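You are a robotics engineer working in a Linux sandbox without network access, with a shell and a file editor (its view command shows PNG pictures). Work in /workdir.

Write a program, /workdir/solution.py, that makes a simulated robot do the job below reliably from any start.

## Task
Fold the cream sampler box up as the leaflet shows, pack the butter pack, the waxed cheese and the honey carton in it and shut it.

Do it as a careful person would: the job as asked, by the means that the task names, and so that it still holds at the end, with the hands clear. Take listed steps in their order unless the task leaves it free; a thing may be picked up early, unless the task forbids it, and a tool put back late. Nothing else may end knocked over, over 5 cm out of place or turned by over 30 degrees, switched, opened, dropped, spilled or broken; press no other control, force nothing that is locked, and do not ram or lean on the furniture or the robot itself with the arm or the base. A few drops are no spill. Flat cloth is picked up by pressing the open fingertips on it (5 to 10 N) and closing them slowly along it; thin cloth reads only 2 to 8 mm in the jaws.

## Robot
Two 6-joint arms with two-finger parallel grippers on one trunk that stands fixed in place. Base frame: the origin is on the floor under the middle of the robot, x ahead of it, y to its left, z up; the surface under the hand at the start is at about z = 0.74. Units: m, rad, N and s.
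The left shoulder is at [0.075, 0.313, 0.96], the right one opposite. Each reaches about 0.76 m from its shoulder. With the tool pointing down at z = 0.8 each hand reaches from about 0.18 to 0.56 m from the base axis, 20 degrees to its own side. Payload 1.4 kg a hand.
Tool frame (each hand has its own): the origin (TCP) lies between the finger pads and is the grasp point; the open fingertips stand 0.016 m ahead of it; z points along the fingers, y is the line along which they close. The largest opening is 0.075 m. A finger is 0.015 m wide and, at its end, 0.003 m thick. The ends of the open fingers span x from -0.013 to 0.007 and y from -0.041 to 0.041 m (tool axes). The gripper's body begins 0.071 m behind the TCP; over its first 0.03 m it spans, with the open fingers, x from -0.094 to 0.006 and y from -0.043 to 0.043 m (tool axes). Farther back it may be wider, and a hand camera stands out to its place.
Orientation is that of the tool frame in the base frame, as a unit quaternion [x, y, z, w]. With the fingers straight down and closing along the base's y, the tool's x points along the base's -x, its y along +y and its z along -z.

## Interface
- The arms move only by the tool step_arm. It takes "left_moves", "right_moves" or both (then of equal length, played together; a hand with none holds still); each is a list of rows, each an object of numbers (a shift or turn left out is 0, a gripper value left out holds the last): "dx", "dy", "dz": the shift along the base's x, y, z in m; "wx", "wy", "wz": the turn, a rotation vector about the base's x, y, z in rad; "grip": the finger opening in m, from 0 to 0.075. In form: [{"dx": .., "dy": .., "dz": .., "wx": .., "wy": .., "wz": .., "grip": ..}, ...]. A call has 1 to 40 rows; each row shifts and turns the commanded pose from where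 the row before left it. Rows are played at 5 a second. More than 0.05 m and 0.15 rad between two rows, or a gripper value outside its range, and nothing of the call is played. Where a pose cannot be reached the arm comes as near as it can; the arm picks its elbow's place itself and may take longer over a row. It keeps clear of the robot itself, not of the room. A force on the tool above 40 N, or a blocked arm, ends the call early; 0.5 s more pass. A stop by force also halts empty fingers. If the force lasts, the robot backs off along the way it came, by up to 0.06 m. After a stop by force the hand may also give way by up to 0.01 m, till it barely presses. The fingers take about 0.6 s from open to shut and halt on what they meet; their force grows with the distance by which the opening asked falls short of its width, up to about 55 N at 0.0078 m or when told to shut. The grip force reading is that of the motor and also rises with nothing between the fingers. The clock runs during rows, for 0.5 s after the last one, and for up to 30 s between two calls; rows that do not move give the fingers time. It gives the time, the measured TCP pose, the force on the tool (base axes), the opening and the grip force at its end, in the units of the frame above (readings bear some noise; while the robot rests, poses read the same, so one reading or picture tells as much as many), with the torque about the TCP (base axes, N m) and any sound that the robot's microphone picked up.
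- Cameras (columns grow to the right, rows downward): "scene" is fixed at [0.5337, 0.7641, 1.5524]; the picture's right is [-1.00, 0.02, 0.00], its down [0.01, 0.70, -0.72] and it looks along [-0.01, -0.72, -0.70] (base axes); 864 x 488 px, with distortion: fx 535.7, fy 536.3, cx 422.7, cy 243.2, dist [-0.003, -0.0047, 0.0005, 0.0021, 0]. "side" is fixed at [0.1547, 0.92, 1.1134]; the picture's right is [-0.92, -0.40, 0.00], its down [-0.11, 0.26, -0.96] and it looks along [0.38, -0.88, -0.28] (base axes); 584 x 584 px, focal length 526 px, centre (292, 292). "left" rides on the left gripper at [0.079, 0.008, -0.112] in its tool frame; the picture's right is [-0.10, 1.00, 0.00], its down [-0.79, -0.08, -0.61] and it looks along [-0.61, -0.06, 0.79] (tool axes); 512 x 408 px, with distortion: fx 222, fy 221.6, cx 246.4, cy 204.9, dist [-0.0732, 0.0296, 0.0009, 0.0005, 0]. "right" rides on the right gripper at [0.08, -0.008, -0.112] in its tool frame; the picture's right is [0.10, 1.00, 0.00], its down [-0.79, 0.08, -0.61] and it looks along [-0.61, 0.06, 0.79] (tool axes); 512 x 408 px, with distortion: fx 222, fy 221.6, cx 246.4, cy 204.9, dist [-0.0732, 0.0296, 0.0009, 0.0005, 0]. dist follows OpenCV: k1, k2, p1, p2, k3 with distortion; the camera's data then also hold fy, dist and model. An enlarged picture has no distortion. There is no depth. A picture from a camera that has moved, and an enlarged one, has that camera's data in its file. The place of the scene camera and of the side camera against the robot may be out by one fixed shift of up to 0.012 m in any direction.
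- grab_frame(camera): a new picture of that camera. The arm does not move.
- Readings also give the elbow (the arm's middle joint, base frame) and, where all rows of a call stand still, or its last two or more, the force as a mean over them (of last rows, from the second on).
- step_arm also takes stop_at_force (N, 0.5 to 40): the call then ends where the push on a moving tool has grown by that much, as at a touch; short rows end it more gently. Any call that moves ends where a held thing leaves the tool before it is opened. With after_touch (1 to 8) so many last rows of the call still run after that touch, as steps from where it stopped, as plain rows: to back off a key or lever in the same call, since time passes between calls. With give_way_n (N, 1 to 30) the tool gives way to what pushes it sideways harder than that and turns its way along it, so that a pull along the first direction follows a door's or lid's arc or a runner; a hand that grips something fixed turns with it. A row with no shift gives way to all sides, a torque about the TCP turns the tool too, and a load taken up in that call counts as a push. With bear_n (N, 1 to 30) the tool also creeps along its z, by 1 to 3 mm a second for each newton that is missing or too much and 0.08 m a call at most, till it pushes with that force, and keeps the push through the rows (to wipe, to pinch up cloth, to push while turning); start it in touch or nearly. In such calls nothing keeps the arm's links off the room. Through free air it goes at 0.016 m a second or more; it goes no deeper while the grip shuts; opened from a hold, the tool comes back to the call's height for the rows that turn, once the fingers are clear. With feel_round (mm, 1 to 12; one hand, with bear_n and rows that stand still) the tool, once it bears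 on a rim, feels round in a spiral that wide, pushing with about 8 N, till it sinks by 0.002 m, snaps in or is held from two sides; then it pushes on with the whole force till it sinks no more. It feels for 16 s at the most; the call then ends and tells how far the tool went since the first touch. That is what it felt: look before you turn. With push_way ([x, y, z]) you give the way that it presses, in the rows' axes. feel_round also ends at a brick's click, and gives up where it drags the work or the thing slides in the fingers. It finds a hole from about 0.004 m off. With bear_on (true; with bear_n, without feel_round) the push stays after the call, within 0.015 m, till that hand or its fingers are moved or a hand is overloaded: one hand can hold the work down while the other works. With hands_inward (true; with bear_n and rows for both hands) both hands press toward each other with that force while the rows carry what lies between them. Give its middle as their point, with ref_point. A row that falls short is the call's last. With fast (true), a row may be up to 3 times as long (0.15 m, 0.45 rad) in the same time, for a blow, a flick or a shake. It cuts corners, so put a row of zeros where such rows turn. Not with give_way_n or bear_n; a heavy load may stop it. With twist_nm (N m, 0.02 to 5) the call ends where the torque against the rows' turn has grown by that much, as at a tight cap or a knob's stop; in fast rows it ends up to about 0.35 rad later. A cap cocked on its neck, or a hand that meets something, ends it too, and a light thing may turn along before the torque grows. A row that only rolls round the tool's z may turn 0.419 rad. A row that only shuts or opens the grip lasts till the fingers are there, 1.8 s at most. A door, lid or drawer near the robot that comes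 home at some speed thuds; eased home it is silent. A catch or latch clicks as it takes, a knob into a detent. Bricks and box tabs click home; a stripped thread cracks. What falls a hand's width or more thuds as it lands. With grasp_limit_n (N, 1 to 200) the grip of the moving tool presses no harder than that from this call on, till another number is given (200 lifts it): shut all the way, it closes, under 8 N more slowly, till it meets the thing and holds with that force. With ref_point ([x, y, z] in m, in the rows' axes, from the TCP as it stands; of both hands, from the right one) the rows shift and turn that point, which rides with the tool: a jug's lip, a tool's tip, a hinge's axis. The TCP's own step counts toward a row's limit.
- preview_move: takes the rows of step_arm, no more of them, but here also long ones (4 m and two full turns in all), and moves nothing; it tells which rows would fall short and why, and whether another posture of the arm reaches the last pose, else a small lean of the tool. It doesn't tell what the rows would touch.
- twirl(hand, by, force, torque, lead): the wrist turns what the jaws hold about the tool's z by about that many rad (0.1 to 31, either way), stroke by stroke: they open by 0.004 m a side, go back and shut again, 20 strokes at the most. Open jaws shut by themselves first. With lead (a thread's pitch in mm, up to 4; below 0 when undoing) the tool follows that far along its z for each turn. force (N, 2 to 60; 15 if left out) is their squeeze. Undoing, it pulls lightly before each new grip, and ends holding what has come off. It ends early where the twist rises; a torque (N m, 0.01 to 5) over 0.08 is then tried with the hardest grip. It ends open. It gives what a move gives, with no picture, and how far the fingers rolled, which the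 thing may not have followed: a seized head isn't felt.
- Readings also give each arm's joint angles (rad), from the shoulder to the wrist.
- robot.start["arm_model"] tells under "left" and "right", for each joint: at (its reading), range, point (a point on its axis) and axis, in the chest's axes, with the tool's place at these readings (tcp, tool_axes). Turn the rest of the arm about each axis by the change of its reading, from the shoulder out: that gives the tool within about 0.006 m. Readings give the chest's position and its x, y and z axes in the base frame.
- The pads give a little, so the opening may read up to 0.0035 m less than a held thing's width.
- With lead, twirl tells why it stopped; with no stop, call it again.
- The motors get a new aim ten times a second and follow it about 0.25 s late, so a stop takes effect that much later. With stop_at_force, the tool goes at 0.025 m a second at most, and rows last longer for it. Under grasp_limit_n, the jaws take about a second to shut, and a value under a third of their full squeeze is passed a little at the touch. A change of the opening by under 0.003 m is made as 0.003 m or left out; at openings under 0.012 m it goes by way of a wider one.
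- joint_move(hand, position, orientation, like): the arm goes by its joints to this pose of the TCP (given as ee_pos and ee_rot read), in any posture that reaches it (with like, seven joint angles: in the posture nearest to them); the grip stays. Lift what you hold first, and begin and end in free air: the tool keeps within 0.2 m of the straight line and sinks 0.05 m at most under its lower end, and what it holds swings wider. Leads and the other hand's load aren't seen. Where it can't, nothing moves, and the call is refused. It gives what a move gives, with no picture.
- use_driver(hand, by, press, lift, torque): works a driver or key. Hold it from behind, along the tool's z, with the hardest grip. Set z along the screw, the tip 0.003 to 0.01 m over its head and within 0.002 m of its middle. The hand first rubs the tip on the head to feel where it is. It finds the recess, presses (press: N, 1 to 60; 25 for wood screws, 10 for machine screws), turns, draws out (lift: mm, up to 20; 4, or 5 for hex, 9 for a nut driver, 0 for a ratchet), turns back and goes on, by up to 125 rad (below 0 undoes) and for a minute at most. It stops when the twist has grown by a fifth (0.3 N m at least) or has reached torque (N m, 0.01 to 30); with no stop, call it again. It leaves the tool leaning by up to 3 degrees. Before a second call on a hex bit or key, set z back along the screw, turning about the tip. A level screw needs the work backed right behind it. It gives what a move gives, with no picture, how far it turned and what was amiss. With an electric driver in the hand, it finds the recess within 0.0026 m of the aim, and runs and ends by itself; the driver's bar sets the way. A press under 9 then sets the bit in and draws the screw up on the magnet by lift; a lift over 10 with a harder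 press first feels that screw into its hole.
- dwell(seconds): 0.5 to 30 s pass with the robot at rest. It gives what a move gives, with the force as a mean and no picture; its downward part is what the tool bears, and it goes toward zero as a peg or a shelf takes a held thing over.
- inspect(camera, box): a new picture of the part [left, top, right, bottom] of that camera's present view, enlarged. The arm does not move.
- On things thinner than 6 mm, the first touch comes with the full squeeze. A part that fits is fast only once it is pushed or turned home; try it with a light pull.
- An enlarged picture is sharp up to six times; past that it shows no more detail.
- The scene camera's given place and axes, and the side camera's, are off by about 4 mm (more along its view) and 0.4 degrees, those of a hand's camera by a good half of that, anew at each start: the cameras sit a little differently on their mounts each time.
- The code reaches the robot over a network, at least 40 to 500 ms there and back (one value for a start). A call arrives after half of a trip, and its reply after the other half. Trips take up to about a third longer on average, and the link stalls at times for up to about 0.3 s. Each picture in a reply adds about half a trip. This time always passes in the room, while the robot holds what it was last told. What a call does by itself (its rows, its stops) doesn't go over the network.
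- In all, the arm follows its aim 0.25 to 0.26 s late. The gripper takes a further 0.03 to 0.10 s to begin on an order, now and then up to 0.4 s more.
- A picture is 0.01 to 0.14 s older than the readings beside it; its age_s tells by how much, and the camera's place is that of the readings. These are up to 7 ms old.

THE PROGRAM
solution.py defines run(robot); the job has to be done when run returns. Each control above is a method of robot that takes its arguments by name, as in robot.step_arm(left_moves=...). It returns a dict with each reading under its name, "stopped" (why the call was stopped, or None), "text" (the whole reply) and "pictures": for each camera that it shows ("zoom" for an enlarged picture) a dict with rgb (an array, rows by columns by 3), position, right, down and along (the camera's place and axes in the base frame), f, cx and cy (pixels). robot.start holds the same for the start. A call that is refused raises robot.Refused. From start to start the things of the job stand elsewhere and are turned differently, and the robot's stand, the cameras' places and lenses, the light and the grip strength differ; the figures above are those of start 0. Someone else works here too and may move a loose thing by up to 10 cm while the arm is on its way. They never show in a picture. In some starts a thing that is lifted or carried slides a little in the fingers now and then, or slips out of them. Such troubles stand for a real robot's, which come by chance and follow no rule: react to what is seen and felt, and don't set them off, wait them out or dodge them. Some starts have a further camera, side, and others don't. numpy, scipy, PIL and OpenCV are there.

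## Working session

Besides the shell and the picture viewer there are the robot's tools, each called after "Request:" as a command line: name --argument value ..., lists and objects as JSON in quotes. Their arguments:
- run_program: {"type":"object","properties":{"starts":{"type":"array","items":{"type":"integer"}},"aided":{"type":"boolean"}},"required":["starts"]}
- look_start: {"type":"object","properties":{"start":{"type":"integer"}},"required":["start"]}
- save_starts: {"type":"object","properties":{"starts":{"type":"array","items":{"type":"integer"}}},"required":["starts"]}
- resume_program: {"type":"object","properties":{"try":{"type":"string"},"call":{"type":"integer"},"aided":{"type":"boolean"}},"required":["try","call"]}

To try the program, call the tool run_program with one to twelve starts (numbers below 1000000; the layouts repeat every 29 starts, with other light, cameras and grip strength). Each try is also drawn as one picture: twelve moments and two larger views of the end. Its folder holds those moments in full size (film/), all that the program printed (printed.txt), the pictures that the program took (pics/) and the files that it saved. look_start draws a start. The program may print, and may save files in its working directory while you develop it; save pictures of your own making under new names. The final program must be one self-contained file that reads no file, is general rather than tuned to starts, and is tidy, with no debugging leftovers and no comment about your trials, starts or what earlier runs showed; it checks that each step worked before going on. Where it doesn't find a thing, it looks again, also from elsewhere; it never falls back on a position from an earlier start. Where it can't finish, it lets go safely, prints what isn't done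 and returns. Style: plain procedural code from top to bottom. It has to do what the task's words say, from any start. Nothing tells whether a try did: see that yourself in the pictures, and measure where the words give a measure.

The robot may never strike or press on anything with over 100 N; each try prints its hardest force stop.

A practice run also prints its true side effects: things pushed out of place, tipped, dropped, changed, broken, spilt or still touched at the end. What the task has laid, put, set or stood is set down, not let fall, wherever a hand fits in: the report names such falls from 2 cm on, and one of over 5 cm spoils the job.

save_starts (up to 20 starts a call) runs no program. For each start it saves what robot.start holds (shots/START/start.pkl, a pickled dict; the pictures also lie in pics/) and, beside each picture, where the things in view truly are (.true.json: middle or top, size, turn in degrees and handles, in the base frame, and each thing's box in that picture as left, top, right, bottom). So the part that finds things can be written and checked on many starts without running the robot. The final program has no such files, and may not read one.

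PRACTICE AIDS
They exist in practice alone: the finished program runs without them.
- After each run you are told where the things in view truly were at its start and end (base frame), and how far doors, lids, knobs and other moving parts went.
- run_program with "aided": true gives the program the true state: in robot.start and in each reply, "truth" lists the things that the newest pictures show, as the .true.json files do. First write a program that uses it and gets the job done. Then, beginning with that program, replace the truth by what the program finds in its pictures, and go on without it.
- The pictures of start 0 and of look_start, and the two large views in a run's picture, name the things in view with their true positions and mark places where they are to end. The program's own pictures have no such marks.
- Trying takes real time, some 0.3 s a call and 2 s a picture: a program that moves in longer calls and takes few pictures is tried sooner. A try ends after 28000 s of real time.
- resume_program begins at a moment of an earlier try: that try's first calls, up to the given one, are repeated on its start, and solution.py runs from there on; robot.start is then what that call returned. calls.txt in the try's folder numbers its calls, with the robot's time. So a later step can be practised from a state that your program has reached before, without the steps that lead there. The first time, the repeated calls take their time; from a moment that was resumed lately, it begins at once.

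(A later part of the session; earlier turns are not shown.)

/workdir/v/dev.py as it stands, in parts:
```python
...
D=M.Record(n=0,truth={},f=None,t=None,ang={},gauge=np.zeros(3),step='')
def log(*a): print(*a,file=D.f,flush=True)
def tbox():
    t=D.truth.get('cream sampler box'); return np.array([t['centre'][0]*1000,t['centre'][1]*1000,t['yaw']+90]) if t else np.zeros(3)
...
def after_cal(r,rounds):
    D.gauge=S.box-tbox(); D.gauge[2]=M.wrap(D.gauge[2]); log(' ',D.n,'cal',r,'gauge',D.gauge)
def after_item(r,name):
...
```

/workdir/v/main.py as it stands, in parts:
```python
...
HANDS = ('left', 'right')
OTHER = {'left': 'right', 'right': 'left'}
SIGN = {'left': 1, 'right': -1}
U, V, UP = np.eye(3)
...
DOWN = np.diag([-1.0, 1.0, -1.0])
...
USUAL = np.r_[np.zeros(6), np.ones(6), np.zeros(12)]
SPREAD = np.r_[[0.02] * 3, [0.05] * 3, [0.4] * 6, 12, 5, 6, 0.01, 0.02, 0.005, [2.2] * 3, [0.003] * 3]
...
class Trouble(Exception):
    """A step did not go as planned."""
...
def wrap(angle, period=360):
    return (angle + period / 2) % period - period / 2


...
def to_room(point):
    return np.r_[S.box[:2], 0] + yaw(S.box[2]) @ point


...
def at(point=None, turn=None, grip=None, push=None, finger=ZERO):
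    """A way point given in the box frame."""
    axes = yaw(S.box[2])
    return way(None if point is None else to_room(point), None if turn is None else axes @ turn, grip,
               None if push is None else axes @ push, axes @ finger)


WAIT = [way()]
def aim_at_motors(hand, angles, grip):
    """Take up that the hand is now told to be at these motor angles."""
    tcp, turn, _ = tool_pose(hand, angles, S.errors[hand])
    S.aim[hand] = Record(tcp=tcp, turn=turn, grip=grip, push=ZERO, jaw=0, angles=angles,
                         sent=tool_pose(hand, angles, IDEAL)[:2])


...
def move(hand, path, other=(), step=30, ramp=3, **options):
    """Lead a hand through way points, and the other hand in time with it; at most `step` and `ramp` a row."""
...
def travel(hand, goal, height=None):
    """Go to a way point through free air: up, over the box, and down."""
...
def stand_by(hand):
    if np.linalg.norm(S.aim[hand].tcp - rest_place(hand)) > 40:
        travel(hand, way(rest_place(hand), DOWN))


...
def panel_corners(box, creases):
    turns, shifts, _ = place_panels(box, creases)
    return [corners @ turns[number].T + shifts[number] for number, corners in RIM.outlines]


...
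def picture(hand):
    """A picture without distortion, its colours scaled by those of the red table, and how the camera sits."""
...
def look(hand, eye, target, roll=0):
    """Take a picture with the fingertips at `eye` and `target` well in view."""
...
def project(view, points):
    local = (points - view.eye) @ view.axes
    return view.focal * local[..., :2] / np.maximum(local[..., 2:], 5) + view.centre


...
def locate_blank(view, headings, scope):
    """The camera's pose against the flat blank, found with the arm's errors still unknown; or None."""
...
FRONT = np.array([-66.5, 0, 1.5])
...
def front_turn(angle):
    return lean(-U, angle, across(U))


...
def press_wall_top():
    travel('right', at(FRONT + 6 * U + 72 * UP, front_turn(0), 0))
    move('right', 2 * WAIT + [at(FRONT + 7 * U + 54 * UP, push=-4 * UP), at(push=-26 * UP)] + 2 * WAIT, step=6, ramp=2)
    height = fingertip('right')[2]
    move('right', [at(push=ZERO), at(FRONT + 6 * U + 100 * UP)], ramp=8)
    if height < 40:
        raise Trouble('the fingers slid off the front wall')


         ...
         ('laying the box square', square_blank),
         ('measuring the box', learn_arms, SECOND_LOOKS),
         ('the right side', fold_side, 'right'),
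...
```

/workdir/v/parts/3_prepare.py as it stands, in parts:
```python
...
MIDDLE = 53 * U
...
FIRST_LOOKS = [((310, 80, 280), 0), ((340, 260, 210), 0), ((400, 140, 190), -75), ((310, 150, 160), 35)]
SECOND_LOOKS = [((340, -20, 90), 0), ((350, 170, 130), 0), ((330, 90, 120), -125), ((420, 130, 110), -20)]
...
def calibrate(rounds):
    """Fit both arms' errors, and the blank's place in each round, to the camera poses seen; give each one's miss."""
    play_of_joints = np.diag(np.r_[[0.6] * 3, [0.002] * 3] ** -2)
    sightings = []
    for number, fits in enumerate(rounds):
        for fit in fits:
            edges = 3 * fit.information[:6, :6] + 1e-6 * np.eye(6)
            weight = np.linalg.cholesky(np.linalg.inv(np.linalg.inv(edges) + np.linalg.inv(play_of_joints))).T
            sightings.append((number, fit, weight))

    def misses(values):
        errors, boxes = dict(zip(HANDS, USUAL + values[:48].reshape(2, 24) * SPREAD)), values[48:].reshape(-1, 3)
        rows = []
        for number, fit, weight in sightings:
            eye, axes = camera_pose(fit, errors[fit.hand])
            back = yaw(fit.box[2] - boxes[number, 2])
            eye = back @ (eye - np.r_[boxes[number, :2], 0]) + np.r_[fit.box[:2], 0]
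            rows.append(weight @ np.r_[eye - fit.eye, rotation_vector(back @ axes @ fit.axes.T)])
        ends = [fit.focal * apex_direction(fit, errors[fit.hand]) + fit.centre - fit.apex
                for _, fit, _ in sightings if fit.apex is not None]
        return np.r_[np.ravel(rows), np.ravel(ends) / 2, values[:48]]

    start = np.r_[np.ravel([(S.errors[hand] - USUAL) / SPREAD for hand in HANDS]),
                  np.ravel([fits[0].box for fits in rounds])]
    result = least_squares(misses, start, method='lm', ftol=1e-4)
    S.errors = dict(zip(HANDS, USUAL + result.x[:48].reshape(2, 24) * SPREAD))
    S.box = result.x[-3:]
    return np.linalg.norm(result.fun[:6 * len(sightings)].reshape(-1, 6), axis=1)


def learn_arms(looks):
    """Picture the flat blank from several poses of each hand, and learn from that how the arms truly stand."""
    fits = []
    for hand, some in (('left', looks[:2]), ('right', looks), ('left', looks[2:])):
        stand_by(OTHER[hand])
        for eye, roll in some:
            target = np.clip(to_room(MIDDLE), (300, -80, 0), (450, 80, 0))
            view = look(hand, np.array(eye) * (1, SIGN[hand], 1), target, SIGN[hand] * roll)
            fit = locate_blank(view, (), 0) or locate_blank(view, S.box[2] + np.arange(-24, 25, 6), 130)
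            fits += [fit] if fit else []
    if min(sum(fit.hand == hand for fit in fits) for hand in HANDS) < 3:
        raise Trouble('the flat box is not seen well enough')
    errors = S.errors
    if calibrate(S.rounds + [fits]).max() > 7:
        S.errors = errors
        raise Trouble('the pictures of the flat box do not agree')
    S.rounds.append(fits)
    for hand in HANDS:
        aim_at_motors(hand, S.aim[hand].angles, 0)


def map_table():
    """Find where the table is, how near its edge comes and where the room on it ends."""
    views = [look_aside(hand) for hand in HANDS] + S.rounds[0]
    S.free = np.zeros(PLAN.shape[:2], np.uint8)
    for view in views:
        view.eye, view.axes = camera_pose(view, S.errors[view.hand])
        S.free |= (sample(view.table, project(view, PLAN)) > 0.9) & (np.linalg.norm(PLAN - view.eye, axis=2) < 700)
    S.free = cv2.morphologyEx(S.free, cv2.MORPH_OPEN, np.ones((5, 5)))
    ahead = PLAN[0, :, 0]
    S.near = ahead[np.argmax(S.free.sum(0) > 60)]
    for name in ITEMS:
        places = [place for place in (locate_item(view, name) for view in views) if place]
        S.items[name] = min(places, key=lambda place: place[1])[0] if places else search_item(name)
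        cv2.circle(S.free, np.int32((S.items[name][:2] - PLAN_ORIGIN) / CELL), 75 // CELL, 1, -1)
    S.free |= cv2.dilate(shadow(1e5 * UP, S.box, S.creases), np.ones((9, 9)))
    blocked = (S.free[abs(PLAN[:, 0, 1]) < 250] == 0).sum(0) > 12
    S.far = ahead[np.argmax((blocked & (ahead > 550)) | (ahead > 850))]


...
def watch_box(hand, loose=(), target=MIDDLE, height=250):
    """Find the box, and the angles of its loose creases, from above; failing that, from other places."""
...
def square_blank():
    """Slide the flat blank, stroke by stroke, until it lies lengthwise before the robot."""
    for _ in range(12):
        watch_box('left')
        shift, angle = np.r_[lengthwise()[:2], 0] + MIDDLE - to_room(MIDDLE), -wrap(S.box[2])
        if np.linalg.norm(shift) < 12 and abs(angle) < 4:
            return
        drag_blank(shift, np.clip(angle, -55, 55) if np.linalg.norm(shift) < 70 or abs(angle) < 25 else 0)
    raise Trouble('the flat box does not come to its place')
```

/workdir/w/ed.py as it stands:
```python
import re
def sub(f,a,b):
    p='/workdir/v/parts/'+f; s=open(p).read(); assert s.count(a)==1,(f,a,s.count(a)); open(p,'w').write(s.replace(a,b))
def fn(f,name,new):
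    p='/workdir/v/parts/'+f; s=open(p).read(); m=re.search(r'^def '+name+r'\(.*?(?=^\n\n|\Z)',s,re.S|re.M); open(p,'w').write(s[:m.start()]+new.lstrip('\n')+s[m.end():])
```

```bash
cd /workdir; ls runs/099_start11/pics/*.png | xargs -n1 basename | head -30| tr '\n' ' '; ls runs/099_start14/pics/*.png | xargs -n1 basename | head -14| tr '\n' ' '; cat v/fake.py; cat v/off1.py | head -40; cat runs/099_start11/pics/01*_left.json | head -c 900
```

```text
000_left.png 000_right.png 000_scene.png 000_side.png 009_left.png 013_left.png 016_left.png 021_right.png 025_right.png 029_right.png 033_right.png 038_left.png 042_left.png 046_left.png 050_right.png 055_left.png 067_left.png 079_left.png 091_left.png 102_left.png 105_left.png 109_left.png 114_right.png 117_right.png 121_right.png 124_right.png 129_left.png 133_left.png 142_left.png 145_left.png 000_left.png 000_right.png 000_scene.png 000_side.png 008_left.png 012_left.png 015_left.png 020_right.png 024_right.png 028_right.png 032_right.png 037_left.png 041_left.png 045_left.png """kinematic dry run without pictures"""
import pickle,numpy as np, main as M
S=M.S; np.set_printoptions(precision=1,suppress=True,linewidth=220)
class Fake:
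    class Refused(Exception): pass
    def __init__(s,st): s.start=pickle.load(open(f'/workdir/shots/{st}/start.pkl','rb')); s.w={h:.075 for h in M.HANDS}; s.rows=0
    def rd(s): return s.start
# offline test of vision + calibration on the run 067 data
import pickle,time,numpy as np,cv2, main as M
S=M.S; np.set_printoptions(precision=1,suppress=True,linewidth=220)
class Fake:
    Refused=KeyError
    def grab_frame(s,camera): return s.next
for st in (0,1,3,8,13):
    d=pickle.load(open(f'/workdir/runs/067_start{st}/data.pkl','rb')); r=Fake(); r.start=pickle.load(open(f'/workdir/shots/{st}/start.pkl','rb')); M.begin(r)
    T={t['name']:t for x in d['D'] for t in x[3]}; tb=T['cream sampler box']; tb=np.array([tb['centre'][0]*1000,tb['centre'][1]*1000,tb['yaw']+90])
    def view(k):
        c,pic,rd,_,_=d['D'][k]; r.next={**rd,'pictures':{c:pic}}; return M.picture(c)
    ks=[k for k,x in enumerate(d['D']) if x[0]!='scene']
    t=time.time(); f=M.locate_blank(view(ks[1]),range(0,360,6),330); print(st,'global',f and (f.box-tb,f.share.round(2),f.count),round(time.time()-t,1))
    S.box=f.box; fits=[M.locate_blank(view(k),(),0) for k in ks]; print(' ',[f and f.count for f in fits]); fits=[f for f in fits if f]
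    t=time.time(); print('  cal',M.calibrate([fits]),S.box-tb,round(time.time()-t,1)); g=S.box-tb; g[2]=M.wrap(g[2])
    for h in M.HANDS: print('  ',h,((S.errors[h]-M.USUAL)/M.SPREAD))
    for n in M.ITEMS:
        o=[M.locate_item(view(k),n) for k in ks]; e=np.array([np.r_[x[0][:2]-g[:2]-np.array(T[n]['centre'][:2])*1000,M.wrap(x[0][2]-T[n].get('yaw',0),M.ITEMS[n].period),x[1]] for x in o if x])
        print('  ',n,len(e),'med',np.median(e,0),'max',abs(e).max(0))
    pickle.dump((S.errors,g,tb),open(f'cal{st}.pkl','wb'))
{"position": [0.1964, 0.1191, 1.1136], "right": [0.1535, 0.9607, -0.231], "down": [0.5623, 0.1073, 0.8199], "along": [0.8125, -0.2558, -0.5238], "f": 222.0, "cx": 246.4, "cy": 204.9, "fy": 221.6, "dist": [-0.0732, 0.0296, 0.0009, 0.0005, 0], "model": "radial", "age_s": 0.055}{"position": [0.2397, 0.36, 1.0107], "right": [0.2477, 0.6582, -0.7109], "down": [0.6509, 0.4304, 0.6254], "along": [0.7176, -0.6176, -0.3218], "f": 222.0, "cx": 246.4, "cy": 204.9, "fy": 221.6, "dist": [-0.0732, 0.0296, 0.0009, 0.0005, 0], "model": "radial", "age_s": 0.035}xargs: basename: terminated by signal 13
xargs: basename: terminated by signal 13
```

```bash
cd /workdir; cat > w/t2.py <<'E'
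import sys,pickle,json,glob,cv2; sys.path.insert(0,'/workdir/v')
import main as M, numpy as np
np.set_printoptions(precision=1,suppress=True,linewidth=200)
S=M.S
class Fake:
    def grab_frame(s,camera): return s.next
def load(f):
    j=json.load(open(f[:-4]+'.json')); j['rgb']=cv2.imread(f)[...,::-1].copy(); h=f.split('_')[-1][:-4]
    S.robot=Fake(); S.robot.next={'pictures':{h:j}}; return M.picture(h)
def draw(f,fit,col=(0,255,0),im=None):
    j=json.load(open(f[:-4]+'.json')); K=np.array([[j['f'],0,j['cx']],[0,j['fy'],j['cy']],[0,0,1]]); E=K.copy(); E[1,1]=E[0,0]
    if im is None: im=cv2.undistort(cv2.imread(f),K,np.array(j['dist'],float),None,E)
    for c in M.panel_corners(fit.box,fit.creases): cv2.polylines(im,[np.int32(M.project(fit,c)*8)],True,col,1,cv2.LINE_AA,3)
    return im
if __name__=='__main__':
  ims=[]
  for r,ck,nums in (('099_start11',41,(13,16,21,25,29,33,38,42)),('099_start14',40,(12,15,20,24,28,32,37,41))):
    st,d=pickle.load(open(f'runs/{r}/ck_{ck}.pkl','rb')); vars(S).update(st)
    for h in M.HANDS: print(h,(S.errors[h]-M.USUAL)/M.SPREAD)
    for n,fit in zip(nums,S.rounds[0]):
        print(n,fit.hand,fit.box,fit.count,round(fit.share,2),fit.eye,fit.angles,fit.apex)
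E
python w/t2.py
```

```text
left [-0.1 -0.1  0.3  0.2  0.3 -0.7  0.   0.1 -0.1 -0.3 -0.6  0.  -0.  -0.3 -1.  -0.9 -0.8  0.  -1.3 -0.9  1.3 -0.8  1.1  0.3]
right [-0.1  0.4  0.1 -0.  -0.4  1.   0.   0.3  0.  -0.2 -0.3  0.   0.   0.3 -0.5 -0.  -0.8 -0.   0.7 -0.3 -0.7  0.4 -0.   0.3]
13 left [441. -27.  30.] 262 0.93 [194.5 123.5 365.4] [ 0.6 -0.   1.6  1.1  1.5  0.6] [246.7 177. ]
16 left [447. -24.  18.] 267 0.88 [237.3 359.4 263.4] [-0.3  0.2  1.9  1.2  0.7 -0.5] [246.3 176. ]
21 right [441. -27.  30.] 287 0.99 [ 187.7 -114.   373.6] [ 0.6 -0.   1.6  1.1  1.5  0.6] [249.5 177. ]
25 right [441. -27.  30.] 256 0.92 [ 234.5 -354.9  271.8] [-0.3  0.2  1.9  1.2  0.7 -0.5] [249.8 178. ]
29 right [441. -27.  30.] 259 0.93 [ 358.3 -269.8  262. ] [ 0.3  0.1  1.8  0.8  1.2 -0.9] [249.1 178. ]
33 right [441. -27.  30.] 214 0.89 [ 182.8 -194.2  238.2] [ 0.  -0.2  2.6  0.1  0.9  0.8] [249.4 178. ]
38 left [441. -27.  30.] 320 0.93 [363.6 271.2 261.4] [ 0.3  0.1  1.8  0.8  1.2 -0.9] [246.5 177. ]
42 left [441. -27.  30.] 195 0.92 [185.3 198.3 225. ] [ 0.  -0.2  2.6  0.1  0.9  0.8] [246.7 177. ]
left [ 0.3 -0.1  0.7  0.8  0.6  0.1  0.  -0.2  0.3 -0.   0.3  0.  -0.1  0.4 -1.8 -1.1 -1.5 -0.1 -1.9 -1.   1.3 -2.5 -0.5  0.6]
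right [ 0.3  0.9  0.1  0.7 -0.7  0.2  0.   0.4 -0.4 -1.1  0.1  0.   0.1 -0.4 -0.3  0.2 -1.   0.1  0.1 -0.1 -0.7 -0.  -1.3  0.1]
12 left [ 423. -111.   30.] 259 1.0 [190.6 146.6 354.9] [ 0.5 -0.1  1.8  1.   1.3  0.5] [245.5 174. ]
15 left [ 423. -111.   30.] 259 0.93 [236.6 369.6 256.5] [-0.4  0.3  1.8  1.3  0.6 -0.6] [245.8 174. ]
20 right [ 423. -111.   30.] 244 1.0 [183.1 -90.4 381.8] [0.8 0.1 1.4 1.3 1.8 0.7] [248.1 173. ]
24 right [ 393. -108.   24.] 242 1.0 [ 227.8 -339.2  286.2] [-0.3  0.   2.   1.   0.9 -0.3] [248. 173.]
28 right [ 423. -111.   30.] 232 1.0 [ 352.1 -240.2  299.8] [ 0.5  0.2  1.7  1.   1.5 -0.8] [248.1 173. ]
32 right [ 423. -111.   30.] 238 1.0 [ 170.5 -163.2  238.2] [ 0.3 -0.4  2.6  0.3  1.3  0.9] [248.2 173. ]
37 left [ 423. -111.   30.] 323 0.99 [356.1 285.4 231. ] [ 0.2  0.1  1.9  0.8  0.9 -1. ] [245.5 175. ]
41 left [ 423. -111.   30.] 197 0.99 [191.  220.1 220.6] [-0.1 -0.   2.6  0.1  0.6  0.7] [245.7 174. ]
```

```bash
cd /workdir; python v/sh.py 099 t press_wall_top | awk 'NR%4==3 || /#/' | cut -c1-130; python - <<'E'
import sys; sys.path.insert(0,'w')
from ed import *
fn('3_prepare.py','learn_arms','''
def picture_blank(looks):
    """Picture the flat blank from several poses of each hand, and fit the camera's pose to each picture."""
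    fits = []
    for hand, some in (('left', looks[:2]), ('right', looks), ('left', looks[2:])):
        stand_by(OTHER[hand])
        for eye, roll in some:
            target = np.clip(to_room(MIDDLE), (300, -80, 0), (450, 80, 0))
            view = look(hand, np.array(eye) * (1, SIGN[hand], 1), target, SIGN[hand] * roll)
            fit = locate_blank(view, (), 0) or locate_blank(view, S.box[2] + np.arange(-24, 25, 6), 130)
            fits += [fit] if fit else []
    if min(sum(fit.hand == hand for fit in fits) for hand in HANDS) < 3:
        raise Trouble('the flat box is not seen well enough')
    return fits


def learn_arms(looks):
    """Learn from pictures how the arms truly stand. One that disagrees is left out; if more do, all are dropped."""
    rounds = S.rounds + [picture_blank(looks)]
    for _ in range(2):
        errors, box, misses = calibrate(rounds)
        if misses.max() < 7:
            S.errors, S.box, S.rounds = errors, box, rounds
            for hand in HANDS:
                aim_at_motors(hand, S.aim[hand].angles, 0)
            return
        worst = sum(rounds, [])[misses.argmax()]
        rounds = [[fit for fit in fits if fit is not worst] for fits in rounds]
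    S.rounds = []
    raise Trouble('the pictures of the flat box do not agree')


def refine_arms():
    watch_box('left')
    learn_arms(SECOND_LOOKS if S.rounds else FIRST_LOOKS + SECOND_LOOKS)
''')
sub('3_prepare.py','''    S.errors = dict(zip(HANDS, USUAL + result.x[:48].reshape(2, 24) * SPREAD))
    S.box = result.x[-3:]
    return np.linalg.norm(result.fun[:6 * len(sightings)].reshape(-1, 6), axis=1)
''','''    return (dict(zip(HANDS, USUAL + result.x[:48].reshape(2, 24) * SPREAD)), result.x[-3:],
            np.linalg.norm(result.fun[:6 * len(sightings)].reshape(-1, 6), axis=1))
''')
sub('3_prepare.py','''"""Fit both arms' errors, and the blank's place in each round, to the camera poses seen; give each one's miss."""''','''"""The arms' errors and the blank's last place that explain the camera poses seen, and each pose's miss."""''')
sub('3_prepare.py',"for hand in HANDS] + S.rounds[0]","for hand in HANDS] + [Record(**vars(fit)) for fit in S.rounds[-1]]")
sub('3_prepare.py',"    watch_box('left')\n    learn_arms(SECOND","    learn_arms(SECOND")
sub('9_run.py',"('measuring the box', learn_arms, SECOND_LOOKS)","('measuring the box', refine_arms)")
sub('4_fold.py',"""    travel('right', at(FRONT + 6 * U + 72 * UP, front_turn(0), 0))
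    move('right', 2 * WAIT + [at(FRONT + 7 * U + 54 * UP,""","""    \"\"\"Press the wall top level with the breadth of the shut fingertips, which drives the tabs fully home.\"\"\"
    travel('right', at(FRONT + 8 * U + 72 * UP, DOWN, 0))
    move('right', 2 * WAIT + [at(FRONT + 8 * U + 54 * UP,""")
sub('4_fold.py',"at(FRONT + 6 * U + 100 * UP)], ramp=8)\n    if","at(FRONT + 8 * U + 100 * UP)], ramp=8)\n    if")
s=open('v/dev.py').read()
s=s.replace("D.gauge=S.box-tbox(); D.gauge[2]=M.wrap(D.gauge[2]); log(' ',D.n,'cal',r,","D.gauge=r[1]-tbox(); D.gauge[2]=M.wrap(D.gauge[2]); log(' ',D.n,'cal',r[2],")
open('v/dev.py','w').write(s)
E
sh v/build.sh; cp v/main.py v/snap/main_100.py
```

```text
# 099_start1
396 press_wall_top:1202 R[-60.8 -2.5 53.3] e[1.3 2.5 2.2] F[1.1 -1.1 24.6] w0.0 box [2.5 -2.3] 0 iw=98
# 099_start11
# 099_start12
354 press_wall_top:1201 R[-59.6 -1.7 79.1] e[-0.9 1.7 -5.6] F[-0.1 -1.3 1.7] w0.0 box [0.3 -2.5] 0
# 099_start14
# 099_start15
# 099_start16
```

Request:
run_program --starts '[11,14,17,18,19,8]' --aided true

```text
start 11: the program ran to its end; ended at 1098 s after 580 calls; force stops 0; side effects: none; picture: runs/100_start11/film.png
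truly, at the start (base frame, m): cream sampler box middle [0.45, -0.022, 0.741], turned -70.0 degrees; butter pack middle [0.292, 0.178, 0.756], turned -95.0 degrees; cream sampler box inside top [0.452, -0.022, 0.743], turned -70.0 degrees; waxed cheese middle [0.47, 0.174, 0.756], turned 76.0 degrees; honey carton middle [0.264, -0.379, 0.756], turned 113.0 degrees; cream sampler box right front ear middle [0.405, -0.173, 0.741], turned to -0.0 degrees (shut 90.0, open 0.0); cream sampler box inner wall middle [0.309, -0.073, 0.741], turned to -0.0 degrees (shut 90.0, open 0.0); cream sampler box wall top middle [0.336, -0.063, 0.741], turned to -0.0 degrees (shut 90.0, open 0.0); cream sampler box front wall middle [0.363, -0.053, 0.741], turned to -0.0 degrees (shut 90.0, open 0.0); cream sampler box right side middle [0.492, -0.142, 0.741], turned to 0.0 degrees (shut 90.0, open 0.0); cream sampler box left front ear middle [0.32, 0.066, 0.741], turned to -0.0 degrees (shut 90.0, open 0.0); cream sampler box left side middle [0.407, 0.097, 0.741], turned to 0.0 degrees (shut 90.0, open 0.0); cream sampler box right back ear middle [0.579, -0.111, 0.741], turned to 0.0 degrees (shut 90.0, open 0.0); cream sampler box left back ear middle [0.494, 0.128, 0.741], turned to 0.0 degrees (shut 90.0, open 0.0); cream sampler box back wall middle [0.537, 0.008, 0.741], turned to -0.0 degrees (shut 90.0, open 0.0); cream sampler box right lid wing middle [0.66, -0.071, 0.741], turned to 0.0 degrees (shut 90.0, open 0.0)
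truly, at the end (base frame, m): cream sampler box middle [0.365, -0.054, 0.741], turned -2.0 degrees; butter pack middle [0.362, -0.048, 0.759], turned 88.0 degrees; cream sampler box inside top [0.365, -0.052, 0.743], turned -2.0 degrees; waxed cheese middle [0.308, -0.049, 0.759], turned 82.0 degrees; honey carton middle [0.422, -0.052, 0.759], turned -92.0 degrees; cream sampler box lid middle [0.365, -0.047, 0.79], turned to 94.7 degrees (shut 90.0, open 0.0); cream sampler box back wall middle [0.367, 0.014, 0.767], turned to 87.7 degrees (shut 90.0, open 0.0); cream sampler box left back ear middle [0.294, 0.012, 0.767], turned to 89.6 degrees (shut 90.0, open 0.0); cream sampler box right back ear middle [0.44, 0.007, 0.767], turned to 89.5 degrees (shut 90.0, open 0.0); cream sampler box left lid wing middle [0.269, -0.046, 0.771], turned to 95.1 degrees (shut 90.0, open 0.0); cream sampler box left side middle [0.263, -0.05, 0.767], turned to 89.7 degrees (shut 90.0, open 0.0); cream sampler box wall top middle [0.362, -0.117, 0.793], turned to 88.5 degrees (shut 90.0, open 0.0); cream sampler box right lid wing middle [0.461, -0.052, 0.771], turned to 93.3 degrees (shut 90.0, open 0.0); cream sampler box lid flap middle [0.363, -0.109, 0.766], turned to 85.0 degrees (shut 90.0, open 0.0); cream sampler box right side middle [0.466, -0.057, 0.767], turned to 89.7 degrees (shut 90.0, open 0.0); cream sampler box inner wall middle [0.363, -0.113, 0.768], turned to 90.7 degrees (shut 90.0, open 0.0)
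truly, parts that move: cream sampler box right front ear turns from 90 (shut) to 0 (open) degrees: -0 at the start, -18.6 to 149.6 on the way, 89.6 at the end; cream sampler box inner wall turns from 90 (shut) to 0 (open) degrees: -0 at the start, -1 to 108.1 on the way, 90.7 at the end; cream sampler box wall top turns from 90 (shut) to 0 (open) degrees: -0 at the start, -0 to 111 on the way, 88.5 at the end; cream sampler box front wall turns from 90 (shut) to 0 (open) degrees: -0 at the start, -0.2 to 91.4 on the way, 89.4 at the end; cream sampler box right side turns from 90 (shut) to 0 (open) degrees: 0 at the start, -0.1 to 142.8 on the way, 89.7 at the end; cream sampler box left front ear turns from 90 (shut) to 0 (open) degrees: -0 at the start, -22.3 to 148.8 on the way, 89.6 at the end; cream sampler box left side turns from 90 (shut) to 0 (open) degrees: 0 at the start, 0 to 144.2 on the way, 89.7 at the end; cream sampler box right back ear turns from 90 (shut) to 0 (open) degrees: 0 at the start, -18.6 to 172.1 on the way, 89.5 at the end

start 14: the program ran to its end; ended at 1053 s after 566 calls; force stops 0; side effects: none; picture: runs/100_start14/film.png
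truly, at the start (base frame, m): cream sampler box middle [0.404, -0.069, 0.741], turned -70.0 degrees; butter pack middle [0.475, 0.182, 0.756], turned 150.0 degrees; cream sampler box inside top [0.406, -0.068, 0.743], turned -70.0 degrees; waxed cheese middle [0.303, 0.246, 0.756], turned 58.0 degrees; honey carton middle [0.406, -0.308, 0.756], turned -151.0 degrees; cream sampler box front wall middle [0.318, -0.101, 0.741], turned to -0.0 degrees (shut 90.0, open 0.0); cream sampler box wall top middle [0.291, -0.111, 0.741], turned to -0.0 degrees (shut 90.0, open 0.0); cream sampler box inner wall middle [0.264, -0.121, 0.741], turned to -0.0 degrees (shut 90.0, open 0.0); cream sampler box right front ear middle [0.362, -0.22, 0.741], turned to -0.0 degrees (shut 90.0, open 0.0); cream sampler box left front ear middle [0.273, 0.018, 0.741], turned to -0.0 degrees (shut 90.0, open 0.0); cream sampler box right side middle [0.448, -0.188, 0.741], turned to 0.0 degrees (shut 90.0, open 0.0); cream sampler box left side middle [0.36, 0.05, 0.741], turned to 0.0 degrees (shut 90.0, open 0.0); cream sampler box back wall middle [0.491, -0.037, 0.741], turned to -0.0 degrees (shut 90.0, open 0.0); cream sampler box right back ear middle [0.534, -0.156, 0.741], turned to 0.0 degrees (shut 90.0, open 0.0); cream sampler box left back ear middle [0.446, 0.082, 0.741], turned to 0.0 degrees (shut 90.0, open 0.0); cream sampler box lid middle [0.572, -0.006, 0.741], turned to -0.0 degrees (shut 90.0, open 0.0)
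truly, at the end (base frame, m): cream sampler box middle [0.375, -0.053, 0.741], turned -2.0 degrees; butter pack middle [0.376, -0.05, 0.759], turned -92.0 degrees; cream sampler box inside top [0.376, -0.052, 0.743], turned -2.0 degrees; waxed cheese middle [0.32, -0.046, 0.759], turned 55.0 degrees; honey carton middle [0.432, -0.052, 0.759], turned -3.0 degrees; cream sampler box lid middle [0.376, -0.046, 0.791], turned to 93.7 degrees (shut 90.0, open 0.0); cream sampler box back wall middle [0.378, 0.014, 0.767], turned to 87.6 degrees (shut 90.0, open 0.0); cream sampler box left back ear middle [0.305, 0.013, 0.767], turned to 89.6 degrees (shut 90.0, open 0.0); cream sampler box right back ear middle [0.451, 0.007, 0.767], turned to 89.5 degrees (shut 90.0, open 0.0); cream sampler box left lid wing middle [0.279, -0.045, 0.772], turned to 90.5 degrees (shut 90.0, open 0.0); cream sampler box left side middle [0.274, -0.05, 0.767], turned to 89.5 degrees (shut 90.0, open 0.0); cream sampler box wall top middle [0.373, -0.117, 0.793], turned to 89.1 degrees (shut 90.0, open 0.0); cream sampler box right lid wing middle [0.472, -0.053, 0.772], turned to 92.3 degrees (shut 90.0, open 0.0); cream sampler box lid flap middle [0.373, -0.109, 0.768], turned to 86.0 degrees (shut 90.0, open 0.0); cream sampler box right side middle [0.477, -0.057, 0.767], turned to 90.1 degrees (shut 90.0, open 0.0); cream sampler box inner wall middle [0.373, -0.113, 0.768], turned to 90.1 degrees (shut 90.0, open 0.0)
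truly, parts that move: cream sampler box front wall turns from 90 (shut) to 0 (open) degrees: -0 at the start, -0.1 to 91.8 on the way, 89.4 at the end; cream sampler box wall top turns from 90 (shut) to 0 (open) degrees: -0 at the start, -0 to 110 on the way, 89.1 at the end; cream sampler box inner wall turns from 90 (shut) to 0 (open) degrees: -0 at the start, -1.2 to 110.6 on the way, 90.1 at the end; cream sampler box right front ear turns from 90 (shut) to 0 (open) degrees: -0 at the start, -21 to 149.2 on the way, 89.6 at the end; cream sampler box left front ear turns from 90 (shut) to 0 (open) degrees: -0 at the start, -14.1 to 148.8 on the way, 89.6 at the end; cream sampler box right side turns from 90 (shut) to 0 (open) degrees: 0 at the start, 0 to 143.6 on the way, 90.1 at the end; cream sampler box left side turns from 90 (shut) to 0 (open) degrees: 0 at the start, 0 to 141.4 on the way, 89.5 at the end; cream sampler box back wall turns from 90 (shut) to 0 (open) degrees: -0 at the start, -6.4 to 90.6 on the way, 87.6 at the end

start 17: the program ran to its end; ended at 1306 s after 703 calls; force stops 1, the hardest at 40 N; side effects: none; picture: runs/100_start17/film.png
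truly, at the start (base frame, m): cream sampler box middle [0.347, -0.151, 0.741], turned -113.0 degrees; butter pack middle [0.512, 0.108, 0.756], turned 63.0 degrees; cream sampler box inside top [0.348, -0.151, 0.743], turned -113.0 degrees; waxed cheese middle [0.278, 0.135, 0.756], turned -35.0 degrees; honey carton middle [0.241, -0.373, 0.756], turned -53.0 degrees; cream sampler box left front ear middle [0.312, 0.003, 0.741], turned to -0.0 degrees (shut 90.0, open 0.0); cream sampler box left side middle [0.397, -0.034, 0.741], turned to 0.0 degrees (shut 90.0, open 0.0); cream sampler box right side middle [0.296, -0.267, 0.741], turned to 0.0 degrees (shut 90.0, open 0.0); cream sampler box right back ear middle [0.38, -0.304, 0.741], turned to 0.0 degrees (shut 90.0, open 0.0); cream sampler box right front ear middle [0.211, -0.23, 0.741], turned to -0.0 degrees (shut 90.0, open 0.0); cream sampler box wall top middle [0.236, -0.102, 0.741], turned to -0.0 degrees (shut 90.0, open 0.0); cream sampler box front wall middle [0.262, -0.114, 0.741], turned to -0.0 degrees (shut 90.0, open 0.0); cream sampler box back wall middle [0.431, -0.187, 0.741], turned to -0.0 degrees (shut 90.0, open 0.0); cream sampler box inner wall middle [0.21, -0.091, 0.741], turned to -0.0 degrees (shut 90.0, open 0.0); cream sampler box left back ear middle [0.481, -0.071, 0.741], turned to 0.0 degrees (shut 90.0, open 0.0); cream sampler box right lid wing middle [0.468, -0.33, 0.741], turned to 0.0 degrees (shut 90.0, open 0.0)
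truly, at the end (base frame, m): cream sampler box middle [0.328, -0.008, 0.741], turned -92.0 degrees; butter pack middle [0.333, -0.006, 0.759], turned -2.0 degrees; cream sampler box inside top [0.33, -0.008, 0.743], turned -92.0 degrees; waxed cheese middle [0.333, 0.048, 0.759], turned -125.0 degrees; honey carton middle [0.188, -0.323, 0.756], turned -53.0 degrees; cream sampler box right side middle [0.325, -0.109, 0.767], turned to 90.7 degrees (shut 90.0, open 0.0); cream sampler box left side middle [0.331, 0.094, 0.767], turned to 89.1 degrees (shut 90.0, open 0.0); cream sampler box right front ear middle [0.263, -0.078, 0.767], turned to 89.6 degrees (shut 90.0, open 0.0); cream sampler box left front ear middle [0.267, 0.066, 0.767], turned to 89.6 degrees (shut 90.0, open 0.0); cream sampler box right back ear middle [0.387, -0.082, 0.767], turned to 94.3 degrees (shut 90.0, open 0.0); cream sampler box left back ear middle [0.392, 0.064, 0.767], turned to 93.6 degrees (shut 90.0, open 0.0); cream sampler box right lid wing middle [0.498, -0.108, 0.792], turned to 96.5 degrees (shut 90.0, open 0.0); cream sampler box left lid wing middle [0.503, 0.083, 0.792], turned to 93.1 degrees (shut 90.0, open 0.0); cream sampler box wall top middle [0.265, -0.006, 0.793], turned to 88.3 degrees (shut 90.0, open 0.0); cream sampler box inner wall middle [0.269, -0.006, 0.768], turned to 90.9 degrees (shut 90.0, open 0.0); cream sampler box front wall middle [0.261, -0.006, 0.767], turned to 89.4 degrees (shut 90.0, open 0.0)
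truly, parts that move: cream sampler box left front ear turns from 90 (shut) to 0 (open) degrees: -0 at the start, -20 to 149.4 on the way, 89.6 at the end; cream sampler box left side turns from 90 (shut) to 0 (open) degrees: 0 at the start, 0 to 143.3 on the way, 89.1 at the end; cream sampler box right side turns from 90 (shut) to 0 (open) degrees: 0 at the start, -0.2 to 146.7 on the way, 90.7 at the end; cream sampler box right back ear turns from 90 (shut) to 0 (open) degrees: 0 at the start, -27.9 to 172 on the way, 94.3 at the end; cream sampler box right front ear turns from 90 (shut) to 0 (open) degrees: -0 at the start, -27.9 to 149.8 on the way, 89.6 at the end; cream sampler box wall top turns from 90 (shut) to 0 (open) degrees: -0 at the start, -0 to 105.2 on the way, 88.3 at the end; cream sampler box front wall turns from 90 (shut) to 0 (open) degrees: -0 at the start, -0.2 to 92.1 on the way, 89.4 at the end; cream sampler box back wall turns from 90 (shut) to 0 (open) degrees: -0 at the start, -2.7 to 18.6 on the way, 16.3 at the end

start 18: the program ran to its end; ended at 1302 s after 600 calls; force stops 0; side effects: none; picture: runs/100_start18/film.png
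truly, at the start (base frame, m): cream sampler box middle [0.388, -0.047, 0.741], turned -73.0 degrees; butter pack middle [0.49, 0.24, 0.756], turned -168.0 degrees; cream sampler box inside top [0.39, -0.047, 0.743], turned -73.0 degrees; waxed cheese middle [0.485, 0.146, 0.756], turned -152.0 degrees; honey carton middle [0.434, -0.394, 0.756], turned 178.0 degrees; cream sampler box right front ear middle [0.335, -0.195, 0.741], turned to -0.0 degrees (shut 90.0, open 0.0); cream sampler box wall top middle [0.272, -0.082, 0.741], turned to -0.0 degrees (shut 90.0, open 0.0); cream sampler box front wall middle [0.299, -0.073, 0.741], turned to -0.0 degrees (shut 90.0, open 0.0); cream sampler box inner wall middle [0.245, -0.09, 0.741], turned to -0.0 degrees (shut 90.0, open 0.0); cream sampler box right side middle [0.424, -0.169, 0.741], turned to 0.0 degrees (shut 90.0, open 0.0); cream sampler box left front ear middle [0.263, 0.048, 0.741], turned to -0.0 degrees (shut 90.0, open 0.0); cream sampler box right back ear middle [0.512, -0.143, 0.741], turned to 0.0 degrees (shut 90.0, open 0.0); cream sampler box back wall middle [0.476, -0.021, 0.741], turned to -0.0 degrees (shut 90.0, open 0.0); cream sampler box left side middle [0.352, 0.075, 0.741], turned to 0.0 degrees (shut 90.0, open 0.0); cream sampler box left back ear middle [0.44, 0.101, 0.741], turned to 0.0 degrees (shut 90.0, open 0.0); cream sampler box right lid wing middle [0.596, -0.106, 0.741], turned to 0.0 degrees (shut 90.0, open 0.0)
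truly, at the end (base frame, m): cream sampler box middle [0.338, -0.067, 0.741], turned -85.0 degrees; butter pack middle [0.343, -0.064, 0.759], turned -175.0 degrees; cream sampler box inside top [0.34, -0.067, 0.743], turned -85.0 degrees; waxed cheese middle [0.329, 0.068, 0.756], turned 128.0 degrees; honey carton middle [0.434, -0.394, 0.756], turned 178.0 degrees; cream sampler box right side middle [0.347, -0.168, 0.767], turned to 90.0 degrees (shut 90.0, open 0.0); cream sampler box right front ear middle [0.281, -0.145, 0.767], turned to 89.6 degrees (shut 90.0, open 0.0); cream sampler box right back ear middle [0.405, -0.135, 0.767], turned to 94.6 degrees (shut 90.0, open 0.0); cream sampler box wall top middle [0.275, -0.073, 0.793], turned to 87.9 degrees (shut 90.0, open 0.0); cream sampler box inner wall middle [0.278, -0.073, 0.768], turned to 91.3 degrees (shut 90.0, open 0.0); cream sampler box front wall middle [0.271, -0.073, 0.767], turned to 89.4 degrees (shut 90.0, open 0.0); cream sampler box right lid wing middle [0.518, -0.146, 0.792], turned to 96.8 degrees (shut 90.0, open 0.0); cream sampler box left side middle [0.329, 0.033, 0.767], turned to 91.5 degrees (shut 90.0, open 0.0); cream sampler box back wall middle [0.429, -0.059, 0.749], turned to 16.8 degrees (shut 90.0, open 0.0); cream sampler box left front ear middle [0.268, -0.002, 0.766], turned to 89.6 degrees (shut 90.0, open 0.0); cream sampler box left back ear middle [0.392, 0.01, 0.766], turned to 94.8 degrees (shut 90.0, open 0.0)
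truly, parts that move: cream sampler box right front ear turns from 90 (shut) to 0 (open) degrees: -0 at the start, -22.7 to 149.9 on the way, 89.6 at the end; cream sampler box wall top turns from 90 (shut) to 0 (open) degrees: -0 at the start, -0 to 102.5 on the way, 87.9 at the end; cream sampler box front wall turns from 90 (shut) to 0 (open) degrees: -0 at the start, -0.3 to 91.9 on the way, 89.4 at the end; cream sampler box inner wall turns from 90 (shut) to 0 (open) degrees: -0 at the start, -1.3 to 110.9 on the way, 91.3 at the end; cream sampler box right side turns from 90 (shut) to 0 (open) degrees: 0 at the start, 0 to 144.3 on the way, 90 at the end; cream sampler box left front ear turns from 90 (shut) to 0 (open) degrees: -0 at the start, -24 to 148.6 on the way, 89.6 at the end; cream sampler box right back ear turns from 90 (shut) to 0 (open) degrees: 0 at the start, -22.7 to 172 on the way, 94.6 at the end; cream sampler box back wall turns from 90 (shut) to 0 (open) degrees: -0 at the start, -6.3 to 18.8 on the way, 16.8 at the end

start 19: the program ran to its end; ended at 478 s after 294 calls; force stops 0; side effects: none; picture: runs/100_start19/film.png
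truly, at the start (base frame, m): cream sampler box middle [0.348, 0.102, 0.741], turned -71.0 degrees; butter pack middle [0.504, 0.36, 0.756], turned -72.0 degrees; cream sampler box inside top [0.35, 0.102, 0.743], turned -71.0 degrees; waxed cheese middle [0.251, 0.292, 0.756], turned 43.0 degrees; honey carton middle [0.286, -0.141, 0.756], turned 26.0 degrees; cream sampler box right front ear middle [0.302, -0.048, 0.741], turned to -0.0 degrees (shut 90.0, open 0.0); cream sampler box left side middle [0.307, 0.222, 0.741], turned to 0.0 degrees (shut 90.0, open 0.0); cream sampler box wall top middle [0.233, 0.062, 0.741], turned to -0.0 degrees (shut 90.0, open 0.0); cream sampler box front wall middle [0.261, 0.072, 0.741], turned to -0.0 degrees (shut 90.0, open 0.0); cream sampler box left front ear middle [0.219, 0.192, 0.741], turned to -0.0 degrees (shut 90.0, open 0.0); cream sampler box inner wall middle [0.207, 0.053, 0.741], turned to -0.0 degrees (shut 90.0, open 0.0); cream sampler box right side middle [0.389, -0.019, 0.741], turned to 0.0 degrees (shut 90.0, open 0.0); cream sampler box left back ear middle [0.394, 0.251, 0.741], turned to 0.0 degrees (shut 90.0, open 0.0); cream sampler box right back ear middle [0.476, 0.011, 0.741], turned to 0.0 degrees (shut 90.0, open 0.0); cream sampler box left lid wing middle [0.483, 0.27, 0.741], turned to 0.0 degrees (shut 90.0, open 0.0); cream sampler box back wall middle [0.435, 0.131, 0.741], turned to -0.0 degrees (shut 90.0, open 0.0)
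truly, at the end (base frame, m): cream sampler box middle [0.348, 0.102, 0.741], turned -71.0 degrees; butter pack middle [0.504, 0.36, 0.756], turned -72.0 degrees; cream sampler box inside top [0.35, 0.102, 0.743], turned -71.0 degrees; waxed cheese middle [0.251, 0.292, 0.756], turned 43.0 degrees; honey carton middle [0.286, -0.141, 0.756], turned 26.0 degrees; cream sampler box left side middle [0.307, 0.222, 0.741], turned to 0.0 degrees (shut 90.0, open 0.0); cream sampler box left back ear middle [0.394, 0.251, 0.741], turned to 0.0 degrees (shut 90.0, open 0.0); cream sampler box left front ear middle [0.219, 0.192, 0.741], turned to -0.0 degrees (shut 90.0, open 0.0); cream sampler box left lid wing middle [0.483, 0.27, 0.741], turned to 0.0 degrees (shut 90.0, open 0.0); cream sampler box back wall middle [0.435, 0.131, 0.741], turned to -0.0 degrees (shut 90.0, open 0.0); cream sampler box front wall middle [0.261, 0.072, 0.741], turned to -0.0 degrees (shut 90.0, open 0.0); cream sampler box wall top middle [0.233, 0.062, 0.741], turned to -0.0 degrees (shut 90.0, open 0.0); cream sampler box right front ear middle [0.302, -0.048, 0.741], turned to -0.0 degrees (shut 90.0, open 0.0); cream sampler box lid middle [0.518, 0.16, 0.741], turned to -0.0 degrees (shut 90.0, open 0.0); cream sampler box inner wall middle [0.207, 0.053, 0.741], turned to -0.0 degrees (shut 90.0, open 0.0); cream sampler box right side middle [0.389, -0.019, 0.741], turned to 0.0 degrees (shut 90.0, open 0.0)
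truly, parts that move: cream sampler box right front ear turns from 90 (shut) to 0 (open) degrees: -0 at the start, -0 to -0 on the way, -0 at the end; cream sampler box left side turns from 90 (shut) to 0 (open) degrees: 0 at the start, 0 to 0 on the way, 0 at the end; cream sampler box wall top turns from 90 (shut) to 0 (open) degrees: -0 at the start, -0 to -0 on the way, -0 at the end; cream sampler box front wall turns from 90 (shut) to 0 (open) degrees: -0 at the start, -0 to -0 on the way, -0 at the end; cream sampler box left front ear turns from 90 (shut) to 0 (open) degrees: -0 at the start, -0 to -0 on the way, -0 at the end; cream sampler box inner wall turns from 90 (shut) to 0 (open) degrees: -0 at the start, -0 to -0 on the way, -0 at the end; cream sampler box right side turns from 90 (shut) to 0 (open) degrees: 0 at the start, 0 to 0 on the way, 0 at the end; cream sampler box left back ear turns from 90 (shut) to 0 (open) degrees: 0 at the start, 0 to 0 on the way, 0 at the end

start 8: the program ran to its end; ended at 1112 s after 570 calls; force stops 0; side effects: none; picture: runs/100_start8/film.png
truly, at the start (base frame, m): cream sampler box middle [0.524, -0.144, 0.741], turned 155.0 degrees; butter pack middle [0.513, 0.126, 0.756], turned -111.0 degrees; cream sampler box inside top [0.524, -0.146, 0.743], turned 155.0 degrees; waxed cheese middle [0.416, 0.193, 0.756], turned 99.0 degrees; honey carton middle [0.545, -0.493, 0.756], turned -52.0 degrees; cream sampler box right lid wing middle [0.342, -0.26, 0.741], turned to 0.0 degrees (shut 90.0, open 0.0); cream sampler box right back ear middle [0.37, -0.173, 0.741], turned to 0.0 degrees (shut 90.0, open 0.0); cream sampler box lid middle [0.448, -0.306, 0.741], turned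 to -0.0 degrees (shut 90.0, open 0.0); cream sampler box lid flap middle [0.414, -0.381, 0.741], turned to 0.0 degrees (shut 90.0, open 0.0); cream sampler box back wall middle [0.485, -0.228, 0.741], turned to -0.0 degrees (shut 90.0, open 0.0); cream sampler box right front ear middle [0.448, -0.006, 0.741], turned to -0.0 degrees (shut 90.0, open 0.0); cream sampler box right side middle [0.409, -0.09, 0.741], turned to 0.0 degrees (shut 90.0, open 0.0); cream sampler box left lid wing middle [0.552, -0.358, 0.741], turned to 0.0 degrees (shut 90.0, open 0.0); cream sampler box left back ear middle [0.601, -0.281, 0.741], turned to 0.0 degrees (shut 90.0, open 0.0); cream sampler box front wall middle [0.563, -0.06, 0.741], turned to -0.0 degrees (shut 90.0, open 0.0); cream sampler box left side middle [0.64, -0.198, 0.741], turned to 0.0 degrees (shut 90.0, open 0.0)
truly, at the end (base frame, m): cream sampler box middle [0.334, -0.003, 0.741], turned -90.0 degrees; butter pack middle [0.339, 0.002, 0.759], turned 180.0 degrees; cream sampler box inside top [0.335, -0.003, 0.743], turned -90.0 degrees; waxed cheese middle [0.337, 0.056, 0.759], turned 10.0 degrees; honey carton middle [0.549, -0.498, 0.756], turned -53.0 degrees; cream sampler box right side middle [0.334, -0.104, 0.767], turned to 89.6 degrees (shut 90.0, open 0.0); cream sampler box left side middle [0.333, 0.099, 0.767], turned to 89.1 degrees (shut 90.0, open 0.0); cream sampler box right front ear middle [0.27, -0.075, 0.767], turned to 89.6 degrees (shut 90.0, open 0.0); cream sampler box left front ear middle [0.27, 0.07, 0.767], turned to 89.6 degrees (shut 90.0, open 0.0); cream sampler box right back ear middle [0.395, -0.076, 0.767], turned to 94.2 degrees (shut 90.0, open 0.0); cream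 sampler box left back ear middle [0.394, 0.071, 0.767], turned to 94.3 degrees (shut 90.0, open 0.0); cream sampler box right lid wing middle [0.507, -0.097, 0.791], turned to 96.8 degrees (shut 90.0, open 0.0); cream sampler box left lid wing middle [0.506, 0.092, 0.791], turned to 98.3 degrees (shut 90.0, open 0.0); cream sampler box wall top middle [0.27, -0.003, 0.793], turned to 88.5 degrees (shut 90.0, open 0.0); cream sampler box inner wall middle [0.274, -0.003, 0.768], turned to 90.7 degrees (shut 90.0, open 0.0); cream sampler box front wall middle [0.267, -0.003, 0.767], turned to 89.4 degrees (shut 90.0, open 0.0)
truly, parts that move: cream sampler box right lid wing turns from 90 (shut) to 0 (open) degrees: 0 at the start, 0 to 169.8 on the way, 96.8 at the end; cream sampler box right back ear turns from 90 (shut) to 0 (open) degrees: 0 at the start, -18.6 to 172.1 on the way, 94.2 at the end; cream sampler box lid turns from 90 (shut) to 0 (open) degrees: -0 at the start, -0.1 to 12.9 on the way, -0 at the end; cream sampler box lid flap turns from 90 (shut) to 0 (open) degrees: 0 at the start, 0 to 96.6 on the way, 52.5 at the end; cream sampler box back wall turns from 90 (shut) to 0 (open) degrees: -0 at the start, -7.8 to 17.4 on the way, 15.8 at the end; cream sampler box right front ear turns from 90 (shut) to 0 (open) degrees: -0 at the start, -18.7 to 149.2 on the way, 89.6 at the end; cream sampler box right side turns from 90 (shut) to 0 (open) degrees: 0 at the start, -0.1 to 142.8 on the way, 89.6 at the end; cream sampler box left lid wing turns from 90 (shut) to 0 (open) degrees: 0 at the start, 0 to 172 on the way, 98.3 at the end
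```

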